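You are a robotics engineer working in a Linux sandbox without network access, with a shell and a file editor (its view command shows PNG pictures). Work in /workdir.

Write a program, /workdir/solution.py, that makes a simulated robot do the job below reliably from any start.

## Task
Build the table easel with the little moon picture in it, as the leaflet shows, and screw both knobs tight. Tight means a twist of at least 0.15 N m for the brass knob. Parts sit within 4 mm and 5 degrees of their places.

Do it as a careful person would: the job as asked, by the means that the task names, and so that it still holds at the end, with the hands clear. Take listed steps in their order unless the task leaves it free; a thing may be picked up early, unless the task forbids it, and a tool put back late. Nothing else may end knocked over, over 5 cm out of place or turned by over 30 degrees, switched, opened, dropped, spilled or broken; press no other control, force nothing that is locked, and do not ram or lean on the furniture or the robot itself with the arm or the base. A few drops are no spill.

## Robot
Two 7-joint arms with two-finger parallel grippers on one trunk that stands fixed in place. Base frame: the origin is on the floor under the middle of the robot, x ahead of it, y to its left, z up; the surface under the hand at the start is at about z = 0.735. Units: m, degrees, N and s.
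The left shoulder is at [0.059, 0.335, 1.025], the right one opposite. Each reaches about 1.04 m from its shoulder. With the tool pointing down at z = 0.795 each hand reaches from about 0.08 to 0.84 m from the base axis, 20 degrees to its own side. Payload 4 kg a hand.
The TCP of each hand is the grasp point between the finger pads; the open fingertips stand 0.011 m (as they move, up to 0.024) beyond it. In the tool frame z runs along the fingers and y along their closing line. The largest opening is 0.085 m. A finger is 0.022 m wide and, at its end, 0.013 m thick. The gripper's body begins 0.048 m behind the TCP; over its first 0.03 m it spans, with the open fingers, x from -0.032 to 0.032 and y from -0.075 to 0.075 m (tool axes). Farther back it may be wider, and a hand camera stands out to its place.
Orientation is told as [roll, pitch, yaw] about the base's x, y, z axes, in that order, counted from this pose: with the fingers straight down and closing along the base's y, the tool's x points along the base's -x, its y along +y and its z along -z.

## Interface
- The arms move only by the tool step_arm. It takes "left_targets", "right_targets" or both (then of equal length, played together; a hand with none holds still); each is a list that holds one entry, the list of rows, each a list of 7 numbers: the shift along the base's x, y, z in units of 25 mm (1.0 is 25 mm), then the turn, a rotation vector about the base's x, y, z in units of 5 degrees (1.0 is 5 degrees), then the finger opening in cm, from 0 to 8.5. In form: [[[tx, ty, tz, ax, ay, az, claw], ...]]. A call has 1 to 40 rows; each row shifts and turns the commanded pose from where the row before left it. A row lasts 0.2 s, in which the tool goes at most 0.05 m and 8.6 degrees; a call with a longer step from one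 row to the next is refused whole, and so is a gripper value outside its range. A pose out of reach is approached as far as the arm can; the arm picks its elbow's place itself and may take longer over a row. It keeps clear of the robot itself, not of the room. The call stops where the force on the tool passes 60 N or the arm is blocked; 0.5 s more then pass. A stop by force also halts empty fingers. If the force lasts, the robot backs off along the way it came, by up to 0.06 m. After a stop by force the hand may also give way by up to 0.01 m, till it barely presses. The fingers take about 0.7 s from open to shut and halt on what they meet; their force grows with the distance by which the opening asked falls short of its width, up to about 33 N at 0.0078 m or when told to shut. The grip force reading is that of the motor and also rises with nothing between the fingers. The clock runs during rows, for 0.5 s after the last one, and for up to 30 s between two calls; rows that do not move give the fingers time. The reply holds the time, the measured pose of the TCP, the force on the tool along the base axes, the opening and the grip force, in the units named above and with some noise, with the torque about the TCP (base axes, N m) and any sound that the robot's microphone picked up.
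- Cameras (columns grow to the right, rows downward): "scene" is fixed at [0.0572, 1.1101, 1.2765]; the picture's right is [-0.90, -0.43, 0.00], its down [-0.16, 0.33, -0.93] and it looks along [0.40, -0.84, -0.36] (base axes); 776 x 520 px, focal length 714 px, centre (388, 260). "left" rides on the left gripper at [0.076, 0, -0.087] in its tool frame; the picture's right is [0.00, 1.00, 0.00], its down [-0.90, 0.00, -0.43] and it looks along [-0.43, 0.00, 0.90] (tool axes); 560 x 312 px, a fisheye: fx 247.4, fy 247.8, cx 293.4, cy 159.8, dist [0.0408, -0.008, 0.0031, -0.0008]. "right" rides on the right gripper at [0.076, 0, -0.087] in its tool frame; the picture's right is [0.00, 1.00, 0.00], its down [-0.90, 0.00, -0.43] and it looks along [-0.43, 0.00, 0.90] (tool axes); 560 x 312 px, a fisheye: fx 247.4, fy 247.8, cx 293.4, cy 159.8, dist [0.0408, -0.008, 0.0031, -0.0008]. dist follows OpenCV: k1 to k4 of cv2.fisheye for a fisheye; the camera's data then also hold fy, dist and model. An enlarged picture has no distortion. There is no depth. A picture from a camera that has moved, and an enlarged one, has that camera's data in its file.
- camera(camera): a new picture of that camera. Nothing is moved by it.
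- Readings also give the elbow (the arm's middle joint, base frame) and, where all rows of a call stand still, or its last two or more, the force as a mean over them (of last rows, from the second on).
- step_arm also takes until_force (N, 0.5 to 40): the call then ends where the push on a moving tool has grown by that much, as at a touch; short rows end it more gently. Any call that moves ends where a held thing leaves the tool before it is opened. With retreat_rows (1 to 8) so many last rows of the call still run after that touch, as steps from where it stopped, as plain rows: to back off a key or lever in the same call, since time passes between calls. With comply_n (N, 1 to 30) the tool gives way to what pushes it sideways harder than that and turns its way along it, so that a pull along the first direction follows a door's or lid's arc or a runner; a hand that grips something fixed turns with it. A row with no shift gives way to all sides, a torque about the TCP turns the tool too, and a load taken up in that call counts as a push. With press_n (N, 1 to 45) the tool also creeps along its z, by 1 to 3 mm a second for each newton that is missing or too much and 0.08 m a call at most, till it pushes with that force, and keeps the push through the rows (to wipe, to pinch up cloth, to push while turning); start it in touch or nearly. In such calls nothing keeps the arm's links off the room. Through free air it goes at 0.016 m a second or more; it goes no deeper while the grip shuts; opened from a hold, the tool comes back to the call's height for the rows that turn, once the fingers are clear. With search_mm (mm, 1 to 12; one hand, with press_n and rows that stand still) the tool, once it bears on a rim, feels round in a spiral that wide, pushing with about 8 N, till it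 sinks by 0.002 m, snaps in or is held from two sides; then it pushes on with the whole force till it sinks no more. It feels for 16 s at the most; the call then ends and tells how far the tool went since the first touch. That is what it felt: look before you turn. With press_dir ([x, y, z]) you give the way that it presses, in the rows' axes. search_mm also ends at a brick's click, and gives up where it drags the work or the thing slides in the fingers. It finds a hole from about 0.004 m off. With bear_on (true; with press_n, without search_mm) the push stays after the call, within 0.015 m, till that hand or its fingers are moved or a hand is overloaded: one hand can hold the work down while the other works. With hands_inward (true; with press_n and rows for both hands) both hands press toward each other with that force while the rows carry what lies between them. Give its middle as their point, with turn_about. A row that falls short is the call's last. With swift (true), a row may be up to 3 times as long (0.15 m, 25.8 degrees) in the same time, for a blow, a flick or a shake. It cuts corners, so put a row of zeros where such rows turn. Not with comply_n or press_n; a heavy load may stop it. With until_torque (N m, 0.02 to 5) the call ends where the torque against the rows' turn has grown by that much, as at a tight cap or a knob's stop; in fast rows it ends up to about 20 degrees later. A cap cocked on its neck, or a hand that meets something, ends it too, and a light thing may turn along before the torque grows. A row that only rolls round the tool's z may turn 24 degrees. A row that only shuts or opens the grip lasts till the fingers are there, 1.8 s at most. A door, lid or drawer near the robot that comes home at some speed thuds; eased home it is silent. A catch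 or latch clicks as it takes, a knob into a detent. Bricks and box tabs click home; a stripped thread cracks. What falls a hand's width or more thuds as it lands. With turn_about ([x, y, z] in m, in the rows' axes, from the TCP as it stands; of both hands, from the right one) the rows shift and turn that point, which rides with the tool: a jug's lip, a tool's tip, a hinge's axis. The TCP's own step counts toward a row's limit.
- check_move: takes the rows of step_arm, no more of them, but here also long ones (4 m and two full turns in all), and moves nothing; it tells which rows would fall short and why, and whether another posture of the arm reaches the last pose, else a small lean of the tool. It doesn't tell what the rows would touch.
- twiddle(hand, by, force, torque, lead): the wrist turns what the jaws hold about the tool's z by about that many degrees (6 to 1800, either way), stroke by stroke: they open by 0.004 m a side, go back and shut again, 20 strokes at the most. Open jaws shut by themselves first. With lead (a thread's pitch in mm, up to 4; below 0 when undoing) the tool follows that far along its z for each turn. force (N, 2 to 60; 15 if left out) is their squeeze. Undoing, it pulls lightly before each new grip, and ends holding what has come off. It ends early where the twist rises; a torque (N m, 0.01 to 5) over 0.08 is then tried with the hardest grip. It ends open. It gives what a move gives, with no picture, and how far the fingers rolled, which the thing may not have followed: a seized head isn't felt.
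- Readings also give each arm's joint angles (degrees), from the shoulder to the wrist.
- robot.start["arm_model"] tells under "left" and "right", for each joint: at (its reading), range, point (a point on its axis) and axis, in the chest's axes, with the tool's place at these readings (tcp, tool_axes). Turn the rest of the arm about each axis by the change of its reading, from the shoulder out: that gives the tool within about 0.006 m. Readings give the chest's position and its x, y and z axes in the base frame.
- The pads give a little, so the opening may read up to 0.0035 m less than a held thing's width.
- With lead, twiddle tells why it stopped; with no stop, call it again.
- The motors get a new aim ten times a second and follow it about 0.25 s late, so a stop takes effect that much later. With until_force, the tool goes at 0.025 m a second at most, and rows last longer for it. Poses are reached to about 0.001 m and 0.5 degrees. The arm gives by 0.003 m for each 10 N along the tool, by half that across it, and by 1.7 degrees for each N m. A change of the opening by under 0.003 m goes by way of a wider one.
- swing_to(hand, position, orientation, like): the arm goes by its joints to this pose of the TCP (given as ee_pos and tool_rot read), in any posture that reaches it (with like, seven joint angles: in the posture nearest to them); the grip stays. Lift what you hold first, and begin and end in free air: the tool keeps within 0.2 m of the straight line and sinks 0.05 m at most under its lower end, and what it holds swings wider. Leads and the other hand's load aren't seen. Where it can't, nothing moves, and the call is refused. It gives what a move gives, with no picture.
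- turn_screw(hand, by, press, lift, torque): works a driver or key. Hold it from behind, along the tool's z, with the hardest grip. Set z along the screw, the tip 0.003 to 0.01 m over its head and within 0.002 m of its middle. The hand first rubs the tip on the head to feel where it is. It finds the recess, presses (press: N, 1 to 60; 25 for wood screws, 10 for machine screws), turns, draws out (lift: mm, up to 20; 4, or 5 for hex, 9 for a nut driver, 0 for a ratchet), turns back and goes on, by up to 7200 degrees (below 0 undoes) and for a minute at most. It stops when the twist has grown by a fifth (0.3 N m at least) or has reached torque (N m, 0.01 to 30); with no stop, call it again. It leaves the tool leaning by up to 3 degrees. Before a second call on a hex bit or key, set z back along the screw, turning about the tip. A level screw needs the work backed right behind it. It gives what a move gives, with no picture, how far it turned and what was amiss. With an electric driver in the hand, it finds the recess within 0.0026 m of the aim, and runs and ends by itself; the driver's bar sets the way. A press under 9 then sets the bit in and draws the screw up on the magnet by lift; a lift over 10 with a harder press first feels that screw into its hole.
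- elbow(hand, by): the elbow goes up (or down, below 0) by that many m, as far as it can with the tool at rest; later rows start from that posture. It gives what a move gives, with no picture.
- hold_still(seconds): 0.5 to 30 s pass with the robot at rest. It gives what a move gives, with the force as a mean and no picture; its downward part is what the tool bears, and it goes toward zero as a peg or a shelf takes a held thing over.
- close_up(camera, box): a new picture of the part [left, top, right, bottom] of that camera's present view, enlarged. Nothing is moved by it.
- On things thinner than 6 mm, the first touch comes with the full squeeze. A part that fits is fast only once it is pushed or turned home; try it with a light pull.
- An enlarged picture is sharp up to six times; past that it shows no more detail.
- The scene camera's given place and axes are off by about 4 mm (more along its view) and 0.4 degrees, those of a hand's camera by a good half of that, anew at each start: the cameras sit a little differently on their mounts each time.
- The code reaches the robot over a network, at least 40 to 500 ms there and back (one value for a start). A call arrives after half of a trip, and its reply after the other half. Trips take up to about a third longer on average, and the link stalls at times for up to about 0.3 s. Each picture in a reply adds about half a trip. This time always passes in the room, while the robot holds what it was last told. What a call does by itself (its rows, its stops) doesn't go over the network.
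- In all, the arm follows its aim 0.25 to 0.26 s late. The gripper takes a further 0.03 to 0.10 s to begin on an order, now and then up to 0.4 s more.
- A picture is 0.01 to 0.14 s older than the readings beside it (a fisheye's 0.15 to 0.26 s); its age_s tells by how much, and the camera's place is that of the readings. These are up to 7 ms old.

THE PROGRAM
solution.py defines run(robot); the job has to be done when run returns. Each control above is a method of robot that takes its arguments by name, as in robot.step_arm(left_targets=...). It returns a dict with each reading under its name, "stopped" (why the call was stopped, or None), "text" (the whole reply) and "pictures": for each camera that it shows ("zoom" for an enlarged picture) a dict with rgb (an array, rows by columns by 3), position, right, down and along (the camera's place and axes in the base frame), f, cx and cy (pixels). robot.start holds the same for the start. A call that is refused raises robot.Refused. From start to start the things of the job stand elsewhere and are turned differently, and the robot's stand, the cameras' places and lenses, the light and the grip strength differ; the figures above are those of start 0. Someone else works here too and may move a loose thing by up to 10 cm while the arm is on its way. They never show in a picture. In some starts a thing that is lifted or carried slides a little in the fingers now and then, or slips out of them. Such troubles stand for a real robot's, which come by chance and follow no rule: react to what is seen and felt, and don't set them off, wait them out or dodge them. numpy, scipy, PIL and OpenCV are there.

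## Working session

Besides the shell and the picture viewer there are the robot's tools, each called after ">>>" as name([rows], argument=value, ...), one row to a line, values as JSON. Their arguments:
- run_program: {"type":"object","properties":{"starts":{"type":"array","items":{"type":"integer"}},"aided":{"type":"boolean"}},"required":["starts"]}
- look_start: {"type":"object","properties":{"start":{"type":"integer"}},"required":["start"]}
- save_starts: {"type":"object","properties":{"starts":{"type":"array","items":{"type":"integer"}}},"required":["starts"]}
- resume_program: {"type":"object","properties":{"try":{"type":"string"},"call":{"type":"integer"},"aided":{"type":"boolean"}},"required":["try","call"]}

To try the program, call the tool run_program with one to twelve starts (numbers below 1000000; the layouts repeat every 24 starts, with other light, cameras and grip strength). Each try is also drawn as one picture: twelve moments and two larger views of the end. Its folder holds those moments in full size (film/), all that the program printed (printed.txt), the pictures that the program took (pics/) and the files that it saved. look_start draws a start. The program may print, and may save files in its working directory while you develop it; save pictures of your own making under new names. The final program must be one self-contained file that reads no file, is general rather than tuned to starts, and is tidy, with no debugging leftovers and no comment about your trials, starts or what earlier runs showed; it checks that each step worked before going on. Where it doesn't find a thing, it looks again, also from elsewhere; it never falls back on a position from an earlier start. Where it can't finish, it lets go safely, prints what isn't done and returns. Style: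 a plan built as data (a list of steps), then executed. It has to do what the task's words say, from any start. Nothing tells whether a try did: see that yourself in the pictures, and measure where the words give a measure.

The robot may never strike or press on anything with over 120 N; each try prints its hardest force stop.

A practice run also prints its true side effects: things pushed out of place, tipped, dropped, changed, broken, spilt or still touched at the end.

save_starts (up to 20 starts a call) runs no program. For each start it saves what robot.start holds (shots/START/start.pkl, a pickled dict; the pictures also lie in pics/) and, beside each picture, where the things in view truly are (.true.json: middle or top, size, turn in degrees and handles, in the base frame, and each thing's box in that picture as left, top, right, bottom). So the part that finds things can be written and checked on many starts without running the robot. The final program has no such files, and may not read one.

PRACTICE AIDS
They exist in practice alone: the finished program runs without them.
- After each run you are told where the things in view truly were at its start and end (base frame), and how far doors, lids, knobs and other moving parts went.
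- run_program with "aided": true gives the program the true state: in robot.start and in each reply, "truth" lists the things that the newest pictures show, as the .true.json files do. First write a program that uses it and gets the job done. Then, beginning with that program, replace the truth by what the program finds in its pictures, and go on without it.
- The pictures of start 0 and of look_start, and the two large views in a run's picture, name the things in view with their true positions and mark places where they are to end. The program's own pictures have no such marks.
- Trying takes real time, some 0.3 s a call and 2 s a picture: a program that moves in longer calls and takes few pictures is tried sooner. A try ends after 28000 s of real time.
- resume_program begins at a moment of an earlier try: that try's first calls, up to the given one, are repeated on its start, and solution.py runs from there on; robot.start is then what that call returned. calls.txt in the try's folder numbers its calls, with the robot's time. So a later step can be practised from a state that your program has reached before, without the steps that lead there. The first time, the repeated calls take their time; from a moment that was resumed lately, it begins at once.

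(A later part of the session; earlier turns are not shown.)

View /tmp/a.png

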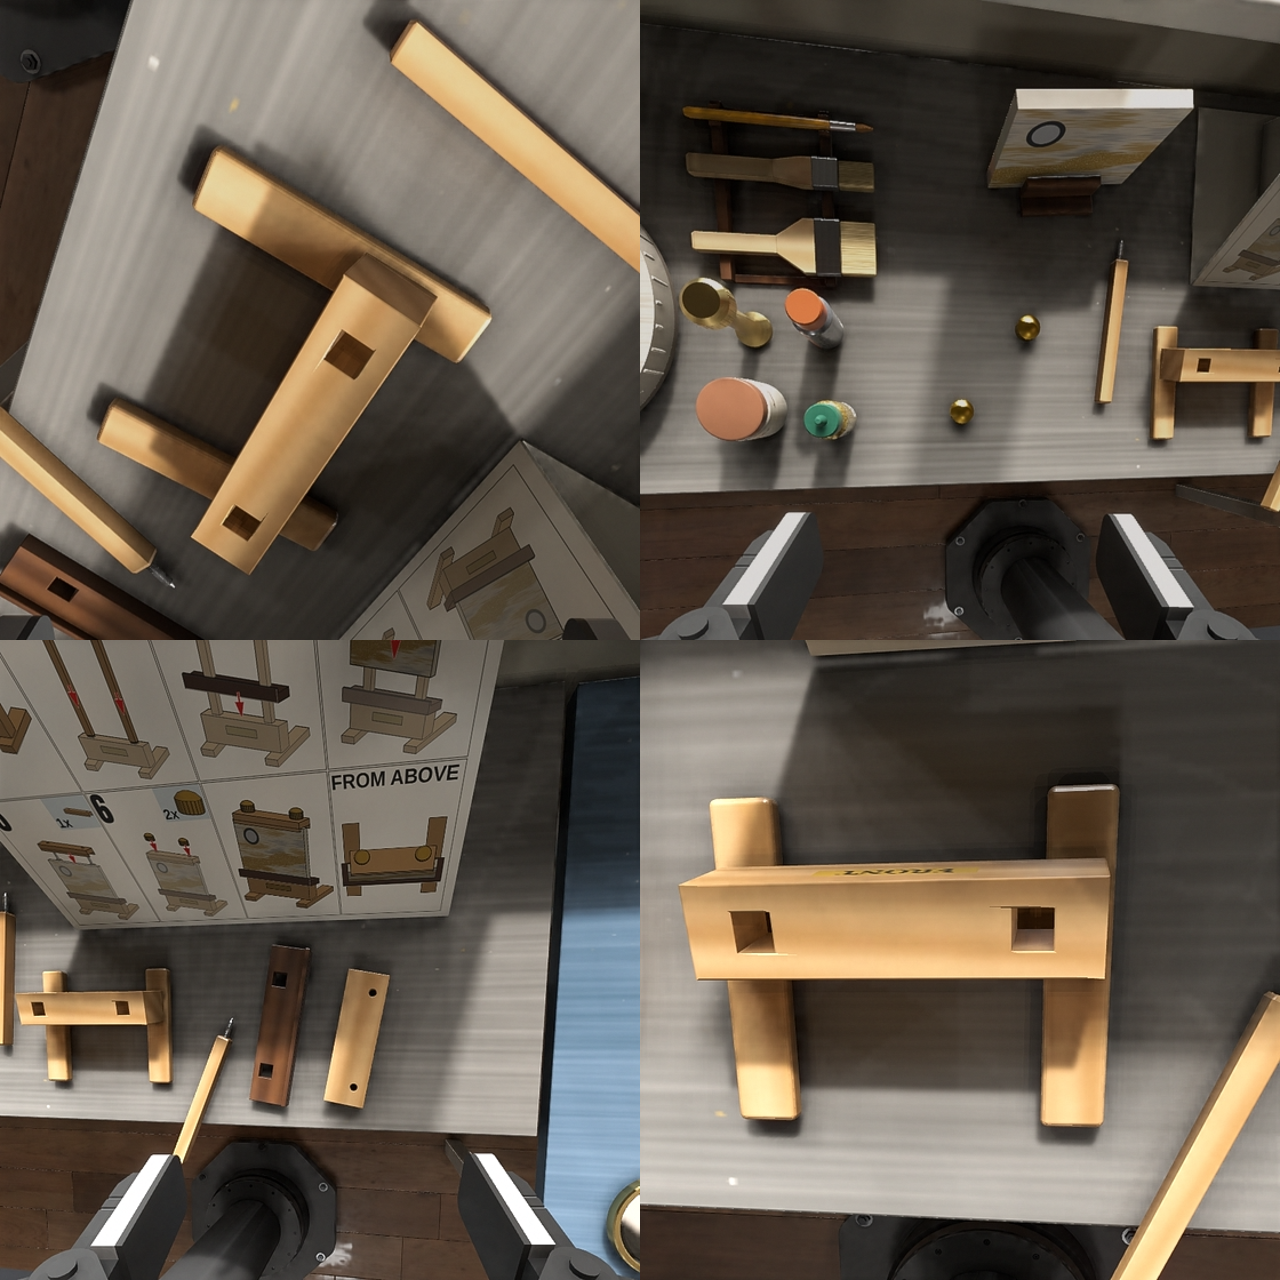

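```bash
cd /workdir; cat dev/tail.py | head -80; ls runs/040_start27/view1[3-6]*
```

```text
# ================= development wrapper =================
import pickle, sys, time, traceback, io, glob, os, warnings
warnings.filterwarnings('ignore', message='Gimbal')
_RESUME = None  # (run folder, checkpoint name)
_run = run
class _P(pickle.Pickler):
    def persistent_id(s, o):
        if isinstance(o, Shape): return ('shape', o.name)
        if isinstance(o, _Log): return ('robot',)
        if isinstance(o, np.ndarray) and o.shape == (4, 4):
            for i, f in enumerate(FITTINGS.values()):
                for j, p in enumerate(f.places):
                    if p is o: return ('place', i, j)
        if isinstance(o, (Part, Arm, Workplace, Boxes, View)): return None
    def reducer_override(s, o):
        return NotImplemented
class _U(pickle.Unpickler):
    def find_class(s, m, n):
        return globals()[n] if n in ('Part', 'Arm', 'Workplace', 'Boxes', 'View', 'Grip', 'Move') else super().find_class(m, n)
    def persistent_load(s, p):
        if p[0] == 'shape': return next(v for v in globals().values() if isinstance(v, Shape) and v.name == p[1])
        if p[0] == 'robot': return _state['robot']
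        return list(FITTINGS.values())[p[1]].places[p[2]]
_state = {}
def _note(*a):
    with open('trace.txt', 'a') as f: print(*a, file=f)
def _fmt(pose):
    return '(%.1f %.1f %.1f | %.1f %.1f %.1f)' % (*(pose[:3, 3] * 1e3), *Rotation.from_matrix(pose[:3, :3]).as_euler('xyz', degrees=True))
class _Log:
    def __init__(s, robot, start=None, n=0):
        s.r, s.start, s.Refused, s.n, s.clock, s.truth = robot, start or robot.start, robot.Refused, n, 0, None
    def __getattr__(s, name):
        def call(**k):
            s.n += 1
            who = '/'.join(f.name for f in traceback.extract_stack()[-7:-1] if f.name not in ('order', 'call', '<lambda>', 'run', '_run', 'wrapped'))
            try: r = getattr(s.r, name)(**k)
            except s.Refused as e:
                _note(s.n, name, 'REFUSED', e, who); raise
            s.clock = r.get('clock', s.clock)
            opts = {a: (np.round(v, 3).tolist() if not isinstance(v, str) else v) for a, v in k.items() if 'targets' not in a}
            line = ''
            for h in ('left', 'right'):
                if (h + '_targets' in k or k.get('hand') == h) and h + '_ee_pos' in r:
                    line += ' %s n%d p%s r%s F%s T%s w%.1f' % (h[0].upper(), len(k.get(h + '_targets', [[]])[0]), np.round(np.array(r[h + '_ee_pos']) * 1e3, 1).tolist(), r[h + '_tool_rot'], r[h + '_ft_force'], r[h + '_wrist_torque'], r[h + '_gripper_width'] * 1e3)
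            extra = [l for l in r['text'].split('\n') if not l.startswith(("left_", "right_", "clock", "chest", "truth", "stopped")) and 'joints allow' not in l and 'as far as the arm can: row 1' not in l and l.strip()] if name not in ('close_up', 'camera') else ''
            _note(s.n, 't%.1f' % s.clock, name, opts or '', line, 'STOP[%s]' % r['stopped'].replace('the force on the tool changed by as much as was asked', 'touch').replace('; the commanded pose now lies on the row\'s line, as far along as the tool got', '').replace('stopped in ', '').replace('; the commanded pose is now the measured one', '') if r.get('stopped') else '', str(extra)[:400] if extra else '', '<%s>' % who)
            if name in ('close_up', 'camera') and r.get('truth'):
                s.truth = r['truth']
                with open('truth.pkl', 'ab') as f: pickle.dump((s.n, r['truth']), f)
            return r
        return call
_refit = Workplace.refit
def wrapped(self, part, views, *a, **k):
    before = part.pose
    ok = _refit(self, part, views, *a, **k)
    sh = [round(float(support(self.whole(part), part.pose, [v], self.screens(part))[1]), 2) for v in views[-4:]]
    _note('   refit', part.shape.name, round(float(ok), 2) or False, _fmt(part.pose), 'moved', _fmt(inverse(before) @ part.pose), sh)
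    with open('fits.pkl', 'ab') as f:
        pickle.dump(dict(n=self.robot.n, name=part.shape.name, ok=ok, before=before, pose=part.pose, views=[(v.n, v.mount.copy(), v.blockers.poses, v.blockers.halves) for v in views],
                         parts=[(p.shape.name, p.pose) for p in self.parts], k=self.parts.index(part) if part in self.parts else -1), f)
    return ok
Workplace.refit = wrapped
_picture = Workplace.picture
def _pic(self, arm, *a, **k):
    v = _picture(self, arm, *a, **k); v.n = self.robot.n
    with open('view%d.pkl' % v.n, 'wb') as f:
        pickle.dump(dict(n=v.n, arm=arm.name, given=v.given, focal=v.focal, centre=v.centre, jpg=cv2.imencode('.jpg', _state['rgb'], [cv2.IMWRITE_JPEG_QUALITY, 97, cv2.IMWRITE_JPEG_SAMPLING_FACTOR, cv2.IMWRITE_JPEG_SAMPLING_FACTOR_444])[1], blockers=(v.blockers.poses, v.blockers.halves), mount=arm.mount.copy(),
                         parts=[(p.shape.name, p.pose) for p in self.parts]), f)
    return v
Workplace.picture = _pic
_vinit = View.__init__
def _vi(self, picture, *a):
    _state['rgb'] = picture['rgb']; _vinit(self, picture, *a)
View.__init__ = _vi
_sits = sits
def sits(work, part, in_base, views):
    ok = _sits(work, part, in_base, views)
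    target, tilt = work.one(BASE).pose @ in_base, 0.02 if part.shape is KNOB else 2
runs/040_start27/view132.pkl
runs/040_start27/view138.pkl
runs/040_start27/view139.pkl
runs/040_start27/view14.pkl
runs/040_start27/view143.pkl
runs/040_start27/view144.pkl
runs/040_start27/view146.pkl
runs/040_start27/view157.pkl
runs/040_start27/view158.pkl
runs/040_start27/view16.pkl
runs/040_start27/view163.pkl
runs/040_start27/view164.pkl
runs/040_start27/view166.pkl
```

```bash
cd /workdir; cat > dev/vw.py <<'E'
# vw.py RUN N... : tile views to /tmp/a.png
import pickle,sys,cv2,numpy as np
from PIL import Image
ims=[Image.fromarray(cv2.imdecode(pickle.load(open(f'/workdir/runs/{sys.argv[1]}/view{n}.pkl','rb'))['jpg'],1)) for n in sys.argv[2:]]
W=520
ims=[i.resize((W,int(i.height*W/i.width))) for i in ims]
h=max(i.height for i in ims); c=min(len(ims),3 if len(ims)!=4 else 2)
o=Image.new('RGB',(c*W,-(-len(ims)//c)*h))
for k,i in enumerate(ims): o.paste(i,((k%c)*W,(k//c)*h))
o.save('/tmp/a.png')
E
python3 dev/vw.py 040_start27 143 144 146; grep -E "^(17[0-9]|18[0-9]|19[01]) " runs/040_start27/trace.txt | grep -E "push_home|ease_in" | sed -E 's/step_arm//; s/<.*//' | cut -c1-250
```

```text
170 t433.1  {'until_force': 6}  R n7 p[514.9, 2.8, 875.0] r[-22.5, -63.8, 109.5] F[0.4, -0.1, 0.4] T[-0.01, -0.04, -0.01] w13.9 STOP[row 4 (right hand): touch]  
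171 t450.7  {'press_n': 10, 'press_dir': [0.174, 0.001, -0.985], 'search_mm': 3}  R n3 p[514.4, 3.9, 874.0] r[-24.2, -63.8, 110.1] F[-0.2, -3.6, 9.9] T[-0.11, -0.18, -0.01] w13.9  ['the right tool went since the first touch: [-0.0004, 0.0013, -0.0009
188 t478.0  {'until_force': 4}  R n3 p[511.6, 1.6, 888.5] r[-24.5, -65.5, 110.1] F[-0.8, -0.1, 0.3] T[0.01, -0.01, 0.01] w13.9   
189 t480.6  {'until_force': 2.5}  R n16 p[512.6, 1.7, 884.7] r[-24.5, -65.4, 110.1] F[-0.5, -1.0, 0.5] T[-0.02, 0.0, -0.02] w13.9 STOP[row 8 (right hand): touch]  
190 t488.3  {'press_n': 10, 'press_dir': [0.174, 0.001, -0.985], 'search_mm': 3}  R n3 p[509.3, -0.2, 873.2] r[-25.8, -66.2, 111.7] F[0.5, 0.8, 1.2] T[0.01, -0.01, 0.0] w13.9 STOP[row 3 (right hand): it sank and bears again, or is held from two sides
```

View /tmp/a.png

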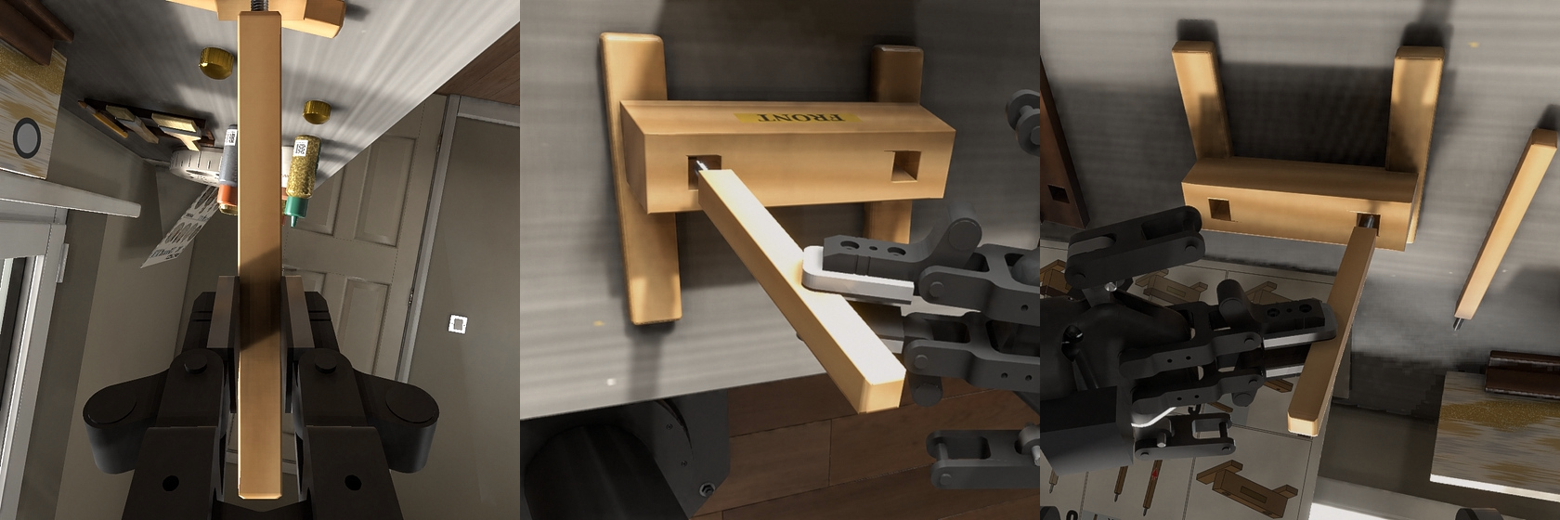

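```bash
cd /workdir; sed -n 60,279p src/25_vision.py; sed -n 148,157p src/20_shapes.py; cat dev/z2.py
```

```text
    def edges_near(self, pixels, along, window):
        """How far across its direction each edge really is, and how plainly it shows (0 to 1)."""
        steps = np.arange(-window - 2, window + 2.1, 0.5)
        across = pixels[:, None] + (along[:, ::-1] * (-1, 1))[:, None] * steps[:, None]
        profile = sum(self.sample(across + k * along[:, None]) for k in (-1.5, 0, 1.5)) / 3
        slope = np.linalg.norm(profile[:, 2:] - profile[:, :-2], axis=2) / (profile[:, 1:-1].mean(2) + DARK)
        before, here, after = slope[:, :-2], slope[:, 1:-1], slope[:, 2:]
        merit = np.sqrt(here) * np.exp(-(steps[2:-2] / window) ** 2) * ((here >= before) & (here > after))
        best = np.arange(len(pixels)), merit.argmax(1)
        finer = (before - after)[best] / ((before + after - 2 * here)[best] - 1e-9) / 4
        plainness = ((here[best] - 0.025) / 0.075).clip(0, 1) * (merit[best] > 0)
        return steps[2:-2][best[1]] + finer.clip(-1, 1), plainness


def match(shape, pose, view, blockers, window):
    """The edges of a thing in one view: points, directions in the picture, misses and weights."""
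    points, tangents = shape.outline(apply(inverse(pose), view.pose[:3, 3]))
    points, tangents = apply(pose, points), tangents @ pose[:3, :3].T
    shown = view.shows(points, blockers)
    points, pixels = points[shown], view.project(points[shown])
    along = unit(view.project(points + 1e-4 * tangents[shown]) - pixels)
    misses, weights = view.edges_near(pixels, along, window) if len(points) else (np.zeros(0),) * 2
    return points, along, misses, weights


def fit(shape, pose, views, blockers, spread=ON_TABLE, pivot=None, windows=COARSE, calibrate=False):
    """Move a pose till the thing's edges lie on those in the views.

    spread (mm and degrees, in the pivot's axes) tells how far it may be off, windows (mm) how far
    to look for an edge in each round. With calibrate, the cameras' mounts are fitted too.
    """
    pivot = frame(apply(pose, shape.middle)) if pivot is None else pivot
    local, twist = inverse(pivot) @ pose, np.zeros(6)
    mounts = list({id(view.mount): view.mount for view in views}.values()) if calibrate else []
    spread = np.r_[np.multiply(spread[:3], MM), np.radians(spread[3:]), np.tile(MOUNT_SPREAD, len(mounts))]
    for window in windows:
        found = []
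        for view in views:
            width = max(2.0, window * view.pixels_per_mm(apply(pose, shape.middle)))
            points, along, miss, weight = match(shape, pose, view, blockers, width)
            camera = view.pose
            seen, across = apply(inverse(camera), points), along[:, ::-1] * (-1, 1)
            rate = view.focal / seen[:, 2:] * np.c_[across, -(across * seen[:, :2]).sum(1) / seen[:, 2]]
            push = rate @ camera[:3, :3].T @ pivot[:3, :3]
            columns = [push, np.cross(apply(inverse(pivot), points), push)]
            columns += [-np.c_[rate, np.cross(seen, rate)] * (view.mount is mount) for mount in mounts]
            found.append((np.hstack(columns), miss, weight, np.full(len(miss), width)))
        rows, misses, weights, widths = map(np.concatenate, zip(*found))
        step, state = np.zeros(len(spread)), np.concatenate([twist, *mounts])
        for scale in (1.0, 0.5, 0.3, 0.2):
            trust = weights / (1 + ((misses - rows @ step) / np.maximum(widths * scale, 0.5)) ** 2)
            step = np.linalg.solve((rows.T * trust) @ rows + np.diag(spread ** -2.0),
                                   (rows.T * trust) @ misses - state / spread ** 2)
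        for k, unknown in enumerate([twist, *mounts]):
            unknown += step[6 * k:6 * k + 6]
        pose = pivot @ twist_pose(twist) @ local
    return pose


def support(shape, pose, views, blockers, tolerance=0.6):
    """How well the views bear out a pose: the weight of the evidence, and the share of edges found."""
    hits, coloured = [], [0.5]
    for view in views:
        width = max(1.2, tolerance * view.pixels_per_mm(apply(pose, shape.middle)))
        points, _, misses, weights = match(shape, pose, view, blockers, 2 * width)
        if len(points):
            washed_out = (weights < 0.3) & (view.sample(view.project(points)[None])[0, :, 1] > GLARE)
            hits.extend((weights * np.exp(-(misses / width) ** 2 / 2))[~washed_out])
        core = apply(pose, shape.core)
        core = core[view.shows(core, blockers)]
        if shape.colour and len(core):
            coloured.extend(shape.colour(*view.tint(view.project(core)[None]))[0])
    found = sum(hits) * min(1.0, 2 * np.mean(coloured))
    return found - 0.45 * len(hits), found / max(len(hits), 25)


def best_fit(shape, guesses, views, blockers, tolerance=0.6, allowed=lambda pose: True, enough=ENOUGH_EDGES, **options):
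    """Of several guesses, the fitted pose that the views bear out best, or None; in a near tie, the first."""
    poses = list(filter(allowed, (fit(shape, guess, views, blockers, **options) for guess in filter(allowed, guesses))))
    rated = [(*support(shape, pose, views, blockers, tolerance), k) for k, pose in enumerate(poses)]
    borne_out = [(evidence + 2 * (k == 0), k) for evidence, share, k in rated if share > enough]
    return poses[max(borne_out)[1]] if borne_out else None


def overhang(pose, view):
    """How far along its x a picture really is from a pose, going by where its white top ends under the camera."""
    side, beyond = np.sign(apply(inverse(pose), view.pose[:3, 3])[0]), np.arange(-15, 15, 0.25)
    lines = apply(pose, np.array([[(side * (75 + x), y, 110) for x in beyond] for y in (-2, 0, 2)]) * MM)
    light = view.sample(view.project(lines)).mean((0, 2))
    dim = light < 0.9 * np.median(light[:16])
    return side * beyond[dim.argmax()] * MM if dim.any() else 0.0


def table_grid(area, cell, height):
    x, y = np.meshgrid(np.arange(*area[0], cell), np.arange(*area[1], cell))
    return np.dstack([x, y, np.full_like(x, TABLE_Z + height)])


def shown_on_grid(view, grid, blockers, every=4):
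    coarse = grid[every // 2::every, every // 2::every]
    shown = view.shows(coarse.reshape(-1, 3), blockers).reshape(coarse.shape[:2])
    return cv2.resize(shown.astype(np.float32), grid.shape[1::-1])


def peaks(score, count, apart):
    score = score.copy()
    for _ in range(count):
        _, best, _, (column, row) = cv2.minMaxLoc(score)
        if best > 0.15:
            yield best, (row, column)
        cv2.circle(score, (column, row), apart, 0, -1)


def edge_maps(views, blockers, grid):
    """For each of eight directions, how plainly the views show an edge at the points of a level grid."""
    maps, seen = np.zeros((8, *grid.shape[:2]), np.float32), 0
    for view in views:
        flat, shown = np.log(view.sample(view.project(grid)) + 60), shown_on_grid(view, grid, blockers)
        gx, gy = cv2.Sobel(flat, -1, 1, 0), cv2.Sobel(flat, -1, 0, 1)
        slopes = [np.linalg.norm(gx * np.sin(a) - gy * np.cos(a), axis=2) for a in np.arange(8) * np.pi / 8]
        for k in range(8):
            plain = ((slopes[k] - slopes[k - 4] - 0.15) / 0.6).clip(0, 1).astype(np.float32)
            maps[k] += shown * cv2.GaussianBlur(cv2.dilate(plain, None), (0, 0), 0.8)
        seen = seen + shown
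    return maps / np.maximum(seen, 1)


def top_rim(shape, rest):
    """Points and directions of the edges round the top of a thing at rest."""
    points = apply(rest, shape.edges[:, 0])
    tangents, one, other = (shape.edges[:, k] @ rest[:3, :3].T for k in (1, 2, 3))
    level = tangents.any(1) & (np.abs(tangents[:, 2]) < 0.3) & (np.maximum(one[:, 2], other[:, 2]) > 0.7)
    rim = level & (points[:, 2] > points[level, 2].max() - 0.007)
    return points[rim], tangents[rim]


def guess_by_outline(shape, stances, views, blockers, area, cell=0.0025, layer=0.005):
    """Scored poses at which the rim of the thing's top lies on edges in the views.

    A stance is a rest, the slope at which the thing leans, and its height over the table.
    """
    spots, pad, yaws = table_grid(area, cell, 0), int(0.1 / cell), np.arange(0, 360, 5)
    rows, columns = spots.shape[:2]

    @functools.lru_cache(None)
    def maps(level):
        return np.pad(edge_maps(views, blockers, spots + level * layer * Z), ((0, 0), (pad, pad), (pad, pad)))

    for rest, slope, height in stances:
        points, tangents = top_rim(shape, rest)
        middle = (points.max(0) + points.min(0)) / 2
        lean = shift(z=height + middle[2] + np.ptp(points[:, 0]) / 2 * np.sin(np.radians(slope))) @ spin(Y, slope)
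        rim, scores = apply(lean, points - middle), []
        for yaw in yaws:
            cells = np.round(apply(spin(Z, yaw), rim) / (cell, cell, layer)).astype(int) + (pad, pad, 0)
            ways = np.round((heading(tangents.T) + yaw) / 22.5).astype(int) % 8
            scores.append(sum(maps(level)[way, j:j + rows, i:i + columns] for (i, j, level), way in zip(cells, ways)))
        for (score, at), flip in itertools.product(peaks(np.max(scores, axis=0) / len(rim), 5, int(0.015 / cell)), (0, 180)):
            yaw = yaws[np.argmax([found[at] for found in scores])]
            yield score, on_table(*spots[at][:2], yaw) @ lean @ spin(Z, flip) @ shift(*-middle) @ rest


def guess_by_colour(shape, stances, views, blockers, area, cell=0.0025):
    """Scored poses at which a small round thing lies on a spot of its colour."""
    for rest, _, height in stances:
        middle = apply(rest, shape.middle)
        grid = table_grid(area, cell, height + middle[2])
        shown = [shown_on_grid(view, grid, blockers) for view in views]
        spots = sum(s * shape.colour(*view.tint(view.project(grid))) for s, view in zip(shown, views))
        spots = spots / np.maximum(sum(shown), 1)
        spots = cv2.GaussianBlur(spots, (0, 0), 0.006 / cell) - cv2.GaussianBlur(spots, (0, 0), 0.02 / cell)
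        for score, at in peaks(spots, 4, int(0.02 / cell)):
            for turn in range(0, 360, 120 if abs(rest[2, 2]) > 0.5 else 45):
                yield score, on_table(*grid[at][:2], turn) @ shift(2 * MM, 0, height) @ shift(*-middle[:2]) @ rest


def guess(shape, stances, views, blockers, area):
    """Poses at which a thing may lie in an area of the table, the likeliest first."""
    scored = (guess_by_colour if shape is KNOB else guess_by_outline)(shape, stances, views, blockers, area)
    return [pose for _, pose in sorted(scored, key=lambda option: -option[0])]


def has_room(shape, pose, blockers):
    return shape.boxes.at(pose).gap(blockers) > -6 * MM


def search(shape, views, blockers, area, tolerance=0.6):
    """The pose of a thing that rests somewhere on the table in its usual way, or None."""
    top, where = shape.top
    guesses = [pose @ inverse(where) for pose in guess(top, [(shape.rest @ where, 0, 0)], views, blockers, area)]
    return best_fit(shape, guesses, views, blockers, tolerance, lambda pose: has_room(shape, pose, blockers),
                    windows=MEDIUM if shape is KNOB else COARSE)


def clutter(views, known, area, cell=0.005, coarse=4):
    """Columns that hold all the colourful things on the table which are not among the known ones."""
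    grid = table_grid(area, cell, 0)
    heights, verdicts = np.zeros(grid.shape[:2], np.float32), []
    for view in views:
        hue, saturation, brightness = view.tint(view.project(grid))
        colourful = (saturation > 0.25) & (brightness > 0.5) & ((hue < 185) | (hue > 260))
        colourful = cv2.dilate(cv2.erode(colourful.astype(np.float32), np.ones((2, 2))), None)
        verdicts.append((2 * colourful - 1) * (shown_on_grid(view, grid, known.grown(0.008), 1) > 0.5))
    standing = np.ones(grid.shape[:2], bool)
    for height in np.arange(0.01, 0.14, 0.01):
        votes = []
        for view, verdict in zip(views, verdicts):
            eye = view.pose[:3, 3]
            behind = eye + (grid - eye) * (eye[2] - TABLE_Z) / (eye[2] - TABLE_Z - height)
            places = (behind - grid[0, 0])[..., :2] / cell
            votes.append(cv2.remap(verdict, places.astype(np.float32), None, cv2.INTER_NEAREST))
        filled = (np.min(votes, axis=0) >= 0) & (np.sum(votes, axis=0) >= 2)
        heights[filled & standing] = height + 0.01
        standing &= cv2.dilate(filled.astype(np.uint8), np.ones((5, 5))) > 0
    tops = cv2.dilate(heights, np.ones((coarse, coarse)), anchor=(0, 0))[::coarse, ::coarse]
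    middles = grid[::coarse, ::coarse][tops > 0] + (coarse - 1) * cell / 2 * (X + Y)
    return Boxes([frame(middle) for middle in middles],
                 [(coarse * cell / 2, coarse * cell / 2, top) for top in tops[tops > 0]])



def mast_shape():
    wood, stud = Boxes.spans((-7, 7, -7, 7, 0, 158)), Boxes.spans((-2.5, 2.5, -2.5, 2.5, 158, 180))
    edges = box_edges(wood, 2.0)
    edges[edges[:, 1, 2] != 0, 4] = 0
    thread = turned([(3, height, 0) for height in range(161, 175, 3)])
    return Shape('mast', wood + stud, [edges, thread], pale_wood, resting(wood, (0, spin(Y, 90))), (0, 90, 180, 270))


def ledge_shape():
# z2.py RUN CP VIEWS... : search for the lost part
from rl import *
r,n=sys.argv[1],int(sys.argv[2]); w=checkpoint(r,n); V=views(r); vs=[mkview(V[int(k)]) for k in sys.argv[3:]]
p=next(p for p in w.parts if p.lost); t0=time.time()
pose=search_anyhow(w,p,vs,w.area,Boxes(),True)
print(p.shape.name,pose is not None and (fmt(pose),apply(pose,p.shape.middle),[support(p.shape,pose,[v],w.screens(p),0.8) for v in vs]),time.time()-t0)
```

```bash
cd /workdir; export OMP_NUM_THREADS=1; dev/tr.sh 040_start27 113 133 150 | grep -v "^[0-9]"; cat dev/rl.py | head -40; cd dev; cat > z5.py <<'E'
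from rl import *
r='040_start27'; V=views(r); w=checkpoint(r,113)
F=[f for f in fits(r) if f['name']=='mast' and 113<f['n']<150]
flip=about(np.array([0,0,0.079]),spin(X,180))
for f in F:
    vs=[mkview(V[v[0]]) for v in f['views']]
    a=fit(MAST,f['pose'],vs,Boxes(),(2,2,2,1,1,1),None,MEDIUM); b=fit(MAST,f['pose']@flip,vs,Boxes(),(2,2,2,1,1,1),None,MEDIUM)
    print(f['n'],[v[0] for v in f['views']],np.round(support(MAST,a,vs,Boxes(),0.8),2),np.round(support(MAST,b,vs,Boxes(),0.8),2))
E
python3 z5.py
```

```text
   refit mast False (495.7 102.9 750.0 | 2.8 52.4 -66.9) moved (0.0 0.0 0.0 | 0.0 0.0 0.0) [0.12]
!! TROUBLE the mast is no longer where it was mount/pick_up/pick_up/check_loose
      base (534.3 -25.5 735.0 | -0.0 0.0 90.2)  
      picture (733.1 177.6 743.0 | -0.0 -0.0 -84.3)  
      picture holder (731.7 177.6 735.0 | 0.0 -0.0 -84.8)  
      ledge (519.3 -226.5 735.0 | 0.0 -0.0 -8.8)  
      top bar (503.6 -326.5 735.0 | 0.0 0.0 169.9)  
      mast (496.2 116.6 742.1 | -99.6 90.0 -105.0)  
      mast (495.7 102.9 750.0 | 2.8 52.4 -66.9)  lost
      knob (576.8 206.6 735.0 | -0.0 -0.0 -5.9)  
      knob (486.6 280.3 735.0 | 0.0 0.0 -1.4)  
== 3 put in the first mast call 113 cpu49
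   refit base 0.88 (534.3 -25.3 735.0 | -0.0 0.0 90.2) moved (0.2 -0.0 -0.0 | -0.0 0.0 0.0) [0.88 0.89]
   anyhow mast [115 116] ((520.7 -129.9 821.7 | -175.0 76.9 -90.0) 0 np.False_ [0.63 0.49]) cpu4
   anyhow mast [118 120 122] ((506.6 -171.7 741.7 | 38.2 88.8 -164.2) 0 np.True_ [0.99 0.43 0.0]) cpu4
   refit mast 0.98 (506.4 -171.5 742.0 | 49.3 90.0 -152.9) moved (0.0 -0.1 0.3 | -0.2 -0.0 0.0) [0.98 0.42 0.0]
   MOVE mast right grip (-21.3 0.0 103.1 | 180.0 65.0 180.0) from (506.4 -171.5 742.0 | 49.3 90.0 -152.9) to (540.2 24.7 750.1 | -10.0 0.0 90.2) mount
   refit mast 0.7 (506.8 -171.2 742.0 | 77.1 90.0 -125.0) moved (0.0 -0.4 -0.2 | -0.1 0.0 0.0) [0.73]
   refit mast 0.97 (506.6 -171.2 742.0 | 50.6 90.0 -151.6) moved (0.0 0.0 0.2 | 0.1 -0.0 0.0) [0.95]
"""load real-run logs"""
from lib import *
import lib,io,os,warnings
warnings.filterwarnings('ignore', message='Gimbal')
class U(pickle.Unpickler):
    def find_class(s,m,n): return lib.__dict__[n] if n in('Part','Arm','Workplace','Boxes','View','Grip','Move') else super().find_class(m,n)
    def persistent_load(s,p):
        if p[0]=='shape': return next(v for v in lib.__dict__.values() if isinstance(v,Shape) and v.name==p[1])
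        if p[0]=='robot': return None
        return list(FITTINGS.values())[p[1]].places[p[2]]
def rundir(r): return glob.glob(f'/workdir/runs/{r}')[0] if '_' in r else None
def checkpoint(r,n):
    k,state,start=U(open(f'/workdir/runs/{r}/cp{n}.pkl','rb')).load(); w=Workplace.__new__(Workplace); w.__dict__.update(state); w.start=start; [(setattr(a,"bounds",getattr(a,"bounds",EASY_JOINTS)),setattr(a,"missed",getattr(a,"missed",[]))) for a in w.arms]; [setattr(p,"finished",getattr(p,"finished",getattr(p,"tight",False))) for p in w.parts]; return w
def records(r,name):
    out=[]
    with open(f'/workdir/runs/{r}/{name}.pkl','rb') as f:
        try:
            while True: out.append(pickle.load(f))
        except EOFError: return out
SH={v.name:v for v in lib.__dict__.values() if isinstance(v,Shape)}
def mkview(d,mount=None):
    g=d['given']; v=View(dict(rgb=cv2.imdecode(d['jpg'],1),position=g[:3,3],right=g[:3,0],down=g[:3,1],along=g[:3,2],f=d['focal'],cx=d['centre'][0]+.5,cy=d['centre'][1]+.5),d['mount'] if mount is None else mount,Boxes(*d['blockers'])); v.n=d['n']; v.arm=d['arm']; v.parts=d['parts']; return v
def views(r):
    if os.path.exists(f'/workdir/runs/{r}/views.pkl'): return {d['n']:d for d in records(r,'views')}
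    return {d['n']:d for d in (pickle.load(open(f,'rb')) for f in glob.glob(f'/workdir/runs/{r}/view*.pkl'))}
def fmt(pose): return '(%.1f %.1f %.1f | %.1f %.1f %.1f)' % (*(pose[:3, 3] * 1e3), *Rotation.from_matrix(pose[:3, :3]).as_euler('xyz', degrees=True))Traceback (most recent call last):
  File "/workdir/dev/z5.py", line 3, in <module>
    F=[f for f in fits(r) if f['name']=='mast' and 113<f['n']<150]
                  ^^^^
NameError: name 'fits' is not defined. Did you mean: 'fit'?
```

```bash
cd /workdir/dev; export OMP_NUM_THREADS=1; sed -i 's/fits(r)/records(r,"fits")/' z5.py; python3 z5.py
```

```text
122 [118, 120, 122] [23.07  0.99] [24.97  0.91]
125 [125] [12.82  0.71] [22.73  0.91]
127 [127] [17.92  0.98] [19.92  0.9 ]
139 [139, 138] [33.74  0.8 ] [43.73  0.91]
146 [143, 144, 146] [40.61  0.7 ] [61.29  0.85]
```

```bash
cd /workdir; for r in 24 29; do echo == $r; dev/top.sh 040_start$r | awk '/slide the ledge/{f=1} f'; (cd dev; python3 tru.py 040_start$r ledge | tail -12| cut -c1-100); done
```

```text
== 24
221: == 5 slide the ledge down the masts call 221
227: MOVE ledge left grip (0 -7 22 | 180 0 -0) from (562 -67 735 | 0 -0 -7) to (557 57 828 | -10 -0 -15) mount
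242: !! TROUBLE the ledge slipped out of the fingers <order>
242: == 5 slide the ledge down the masts call 242
257: MOVE ledge left grip (20 -7 -14 | 0 0 180) from (591 126 759 | -179 -0 172) to (586 188 749 | -171 -0 172) SHIFT
273: == 5 slide the ledge down the masts call 273
277: MOVE ledge left grip (16 -7 -17 | 0 -30 180) from (586 188 749 | -171 -0 172) to (613 164 820 | 97 90 0) SHIFT
288: !! TROUBLE the fingers did not close on the ledge as they should <pick_up>
288: == 5 slide the ledge down the masts call 288
303: MOVE ledge left grip (0 -7 -14 | -0 0 0) from (584 155 749 | -171 0 -8) to (604 171 749 | -171 -0 -8) SHIFT
320: == 5 slide the ledge down the masts call 320
324: MOVE ledge right grip (-3 -7 -17 | -0 30 0) from (604 171 749 | -171 0 -8) to (520 208 820 | 8 90 0) SHIFT
341: == 5 slide the ledge down the masts call 341
345: MOVE ledge left grip (-9 18 6 | 90 -0 45) from (520 208 820 | 8 90 0) to (516 202 820 | -36 90 0) SHIFT
245 [((591, 119, 749), -8, 180)]
266 [((591, 121, 750), -8, 180)]
269 [((587, 180, 752), -8, 171)]
276 [((587, 182, 741), -9, 171)]
291 [((586, 164, 741), -8, 171)]
312 [((586, 165, 741), -8, 171)]
315 [((606, 180, 753), -8, 171)]
323 [((606, 180, 741), -8, 171)]
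336 [((528, 200, 831), 52, 90)]
344 [((528, 200, 820), -17, 90)]
354 [((527, 200, 820), -10, 89)]
357 [((526, 204, 832), 68, 90)]
== 29
206: == 5 slide the ledge down the masts call 206
211: MOVE ledge left grip (0 -7 22 | 180 0 -0) from (589 -66 735 | -0 -0 -89) to (624 111 828 | -10 0 89) mount
224: !! TROUBLE the ledge slipped out of the fingers <order>
224: == 5 slide the ledge down the masts call 224
244: MOVE ledge left grip (-3 -7 -17 | -0 30 0) from (513 65 749 | -171 -0 11) to (560 307 820 | 78 90 0) SHIFT
263: == 5 slide the ledge down the masts call 263
267: MOVE ledge left grip (-31 -7 22 | 180 -58 -0) from (560 307 820 | 78 90 0) to (581 -238 735 | -0 0 -78) SHIFT
277: !! TROUBLE the fingers did not close on the ledge as they should <pick_up>
277: == 5 slide the ledge down the masts call 277
309: MOVE ledge right grip (-31 -7 22 | 180 -58 -0) from (559 306 820 | -138 90 143) to (581 -238 735 | -0 0 -78) SHIFT
318: !! TROUBLE the fingers did not close on the ledge as they should <pick_up>
318: == 5 slide the ledge down the masts call 318
347: MOVE ledge left grip (-31 -7 22 | 180 -58 -0) from (559 306 820 | 60 90 -18) to (581 -238 735 | 0 -0 -78) SHIFT
357: !! TROUBLE the fingers did not close on the ledge as they should <pick_up>
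357: == 5 slide the ledge down the masts call 357
388: MOVE ledge right grip (-31 -7 22 | 180 -58 -0) from (559 306 820 | 50 90 -28) to (581 -238 735 | 0 -0 -78) SHIFT
392: !! TROUBLE there is no room to grip the ledge <pick_up>
3 [((582, -67, 744), -90, 0)]
220 [((582, -66, 744), -90, 0)]
227 [((512, 75, 741), 12, 171)]
255 [((513, 74, 741), 12, 171)]
258 [((553, 297, 833), -118, 90)]
266 [((555, 297, 820), -86, 90)]
```

```bash
cd /workdir; dev/tr.sh 040_start29 263 277 200 | grep -v "^      " | sed -E 's/ T\[[^]]*\]//; s/moved.*\) \[/[/'; dev/tr.sh 040_start24 277 288 200 | grep -v "^      " | sed -E 's/ T\[[^]]*\]//; s/moved.*\) \[/[/'; sed -n 157,170p src/20_shapes.py; python3 dev/vw.py 040_start29 $(ls runs/040_start29/ | grep -oE "view2(6[5-9]|7[0-7])" | sed s/view// | tail -3)
```

```text
263 t533.5 L n5 p[539.1 373.4 856.9] r[0.2 -60.1 -78.9] F[1.2 -1.4 -0.7] w60.7   <release/open_and_leave>
== 5 slide the ledge down the masts call 263 cpu107
264 t539.4 L n26 p[544.9 331.3 1067.9] r[9.3 19.9 -177.3] F[0.8 0.0 0.0] w60.7   <_dropping/tr>
265 t540.5 L n1 p[544.9 331.4 1067.8] r[9.3 19.8 -177.3] F[-0.4 0.2 0.0] w84.8   <park/set_claw>
   MOVE ledge left grip (-31.2 -7.5 22.7 | 180.0 -58.0 -0.0) from (560.4 307.4 820.0 | 78.4 90.0 0.0) to (581.6 -238.5 735.0 | -0.0 0.0 -78.4) SHIFT
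268 t546.9 L n14 p[542.1 282.5 988.3] r[-4.5 -12.9 90.4] F[-0.6 0.5 0.0] w84.8   <_dropping/tr>
   refit ledge 0.88 (559.8 306.9 820.0 | 94.6 90.0 16.2) [0.85]
270 t548.7 L n4 p[562.0 252.0 902.0] r[-0.2 -32.0 102.0] F[-0.8 0.2 -0.1] w84.8   <_dropping/tr>
   refit ledge 0.82 (559.6 308.5 820.0 | 89.0 90.0 11.1) [0.79]
272 t550.0 L n1 p[562.0 252.0 902.1] r[-0.2 -32.0 102.0] F[0.1 -0.6 0.4] w60.7   <pick_up/set_claw>
273 t551.2 L n3 p[560.2 265.9 879.4] r[-0.1 -32.0 102.5] F[-0.4 -0.5 -0.3] w60.7   <pick_up/settle>
274 t552.1 L n2 p[561.2 266.3 880.8] r[-0.2 -32.0 102.5] F[0.0 -1.4 0.5] w60.7   <pick_up/settle>
275 t554.3 {until_force: 6}  L n8 p[558.4 279.6 862.0] r[-0.4 -31.4 102.4] F[0.1 0.6 0.3] w60.7 STOP[row 8 (left hand): touch]  <pick_up/feel>
276 t555.1 L n1 p[558.6 279.0 862.8] r[-0.4 -31.6 102.3] F[-0.7 0.6 1.1] w60.7   <pick_up/open_and_leave>
277 t556.7 L n5 p[565.3 247.4 913.7] r[-0.3 -31.9 102.3] F[0.1 0.2 0.4] w60.7   <pick_up/open_and_leave>
!! TROUBLE the fingers did not close on the ledge as they should mount/carry/pick_up/pick_up
== 5 slide the ledge down the masts call 277 cpu110
   MOVE ledge left grip (16.2 -7.5 -17.1 | 0.0 -30.0 180.0) from (586.5 188.3 749.0 | -171.0 -0.0 172.2) to (613.6 164.9 820.0 | 97.8 90.0 0.0) SHIFT
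278 t580.1 L n7 p[582.3 225.4 908.3] r[16.0 -8.1 -179.4] F[0.2 -0.1 -0.7] w85.0   <_dropping/tr>
   refit ledge 0.66 (587.5 190.9 749.0 | -171.0 0.0 172.2) [0.58]
280 t582.1 L n5 p[602.6 190.1 819.2] r[10.5 -29.4 167.1] F[-0.6 0.5 -0.1] w84.7   <_dropping/tr>
   refit ledge 0.67 (588.2 191.2 749.1 | -171.0 0.0 171.5) [0.64]
282 t583.5 L n1 p[602.7 190.4 819.1] r[10.5 -29.4 167.2] F[-0.4 0.3 -1.3] w61.1   <pick_up/set_claw>
283 t584.7 L n3 p[589.3 190.7 797.6] r[10.5 -29.5 166.3] F[0.3 0.0 0.2] w61.1   <pick_up/settle>
284 t587.1 {until_force: 6}  L n8 p[572.3 189.5 767.9] r[10.5 -29.5 166.3] F[-0.2 -0.8 0.4] w60.8   <pick_up/feel>
285 t588.7 L n1 p[575.7 190.6 778.3] r[10.5 -29.1 166.4] F[0.7 1.2 17.5] w0.0   <pick_up/set_claw>
286 t589.5 L n1 p[575.8 190.4 778.5] r[10.5 -29.3 166.4] F[0.4 2.5 12.3] w0.0   <pick_up/open_and_leave>
287 t591.3 L n1 p[575.5 190.4 778.7] r[10.5 -29.4 166.3] F[0.7 0.1 0.2] w61.4   <open_and_leave/set_claw>
288 t593.1 L n6 p[604.4 193.6 823.8] r[10.4 -29.7 166.5] F[0.5 -0.7 -0.6] w61.4   <pick_up/open_and_leave>
!! TROUBLE the fingers did not close on the ledge as they should mount/carry/pick_up/pick_up
== 5 slide the ledge down the masts call 288 cpu112
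def ledge_shape():
    boxes = Boxes.spans((-85, 85, -29, 14, 0, 12), (-85, 85, -29, -24, 12, 18))
    holes = [square(shift(x, 0, PLATE), 15.2) for x in MAST_X]
    return Shape('ledge', boxes, [box_edges(boxes), *holes], dark_wood, slat_rests(boxes, 189))


def bar_shape():
    boxes = Boxes.spans((-70, 70, -29, 14, 6, 18), (-70, 70, -29, -24, 0, 6), (-70, 70, 9, 14, 0, 6))
    holes = [circle(shift(x, 0, 0.018), 4) for x in MAST_X]
    return Shape('top bar', boxes, [box_edges(boxes), *holes], pale_wood, slat_rests(boxes, 180))


def picture_shape(thickness=15.0, moon_radii=(11.9, 16.4)):
    boxes = Boxes.spans((-75, 75, -thickness / 2, thickness / 2, 0, 110))
```

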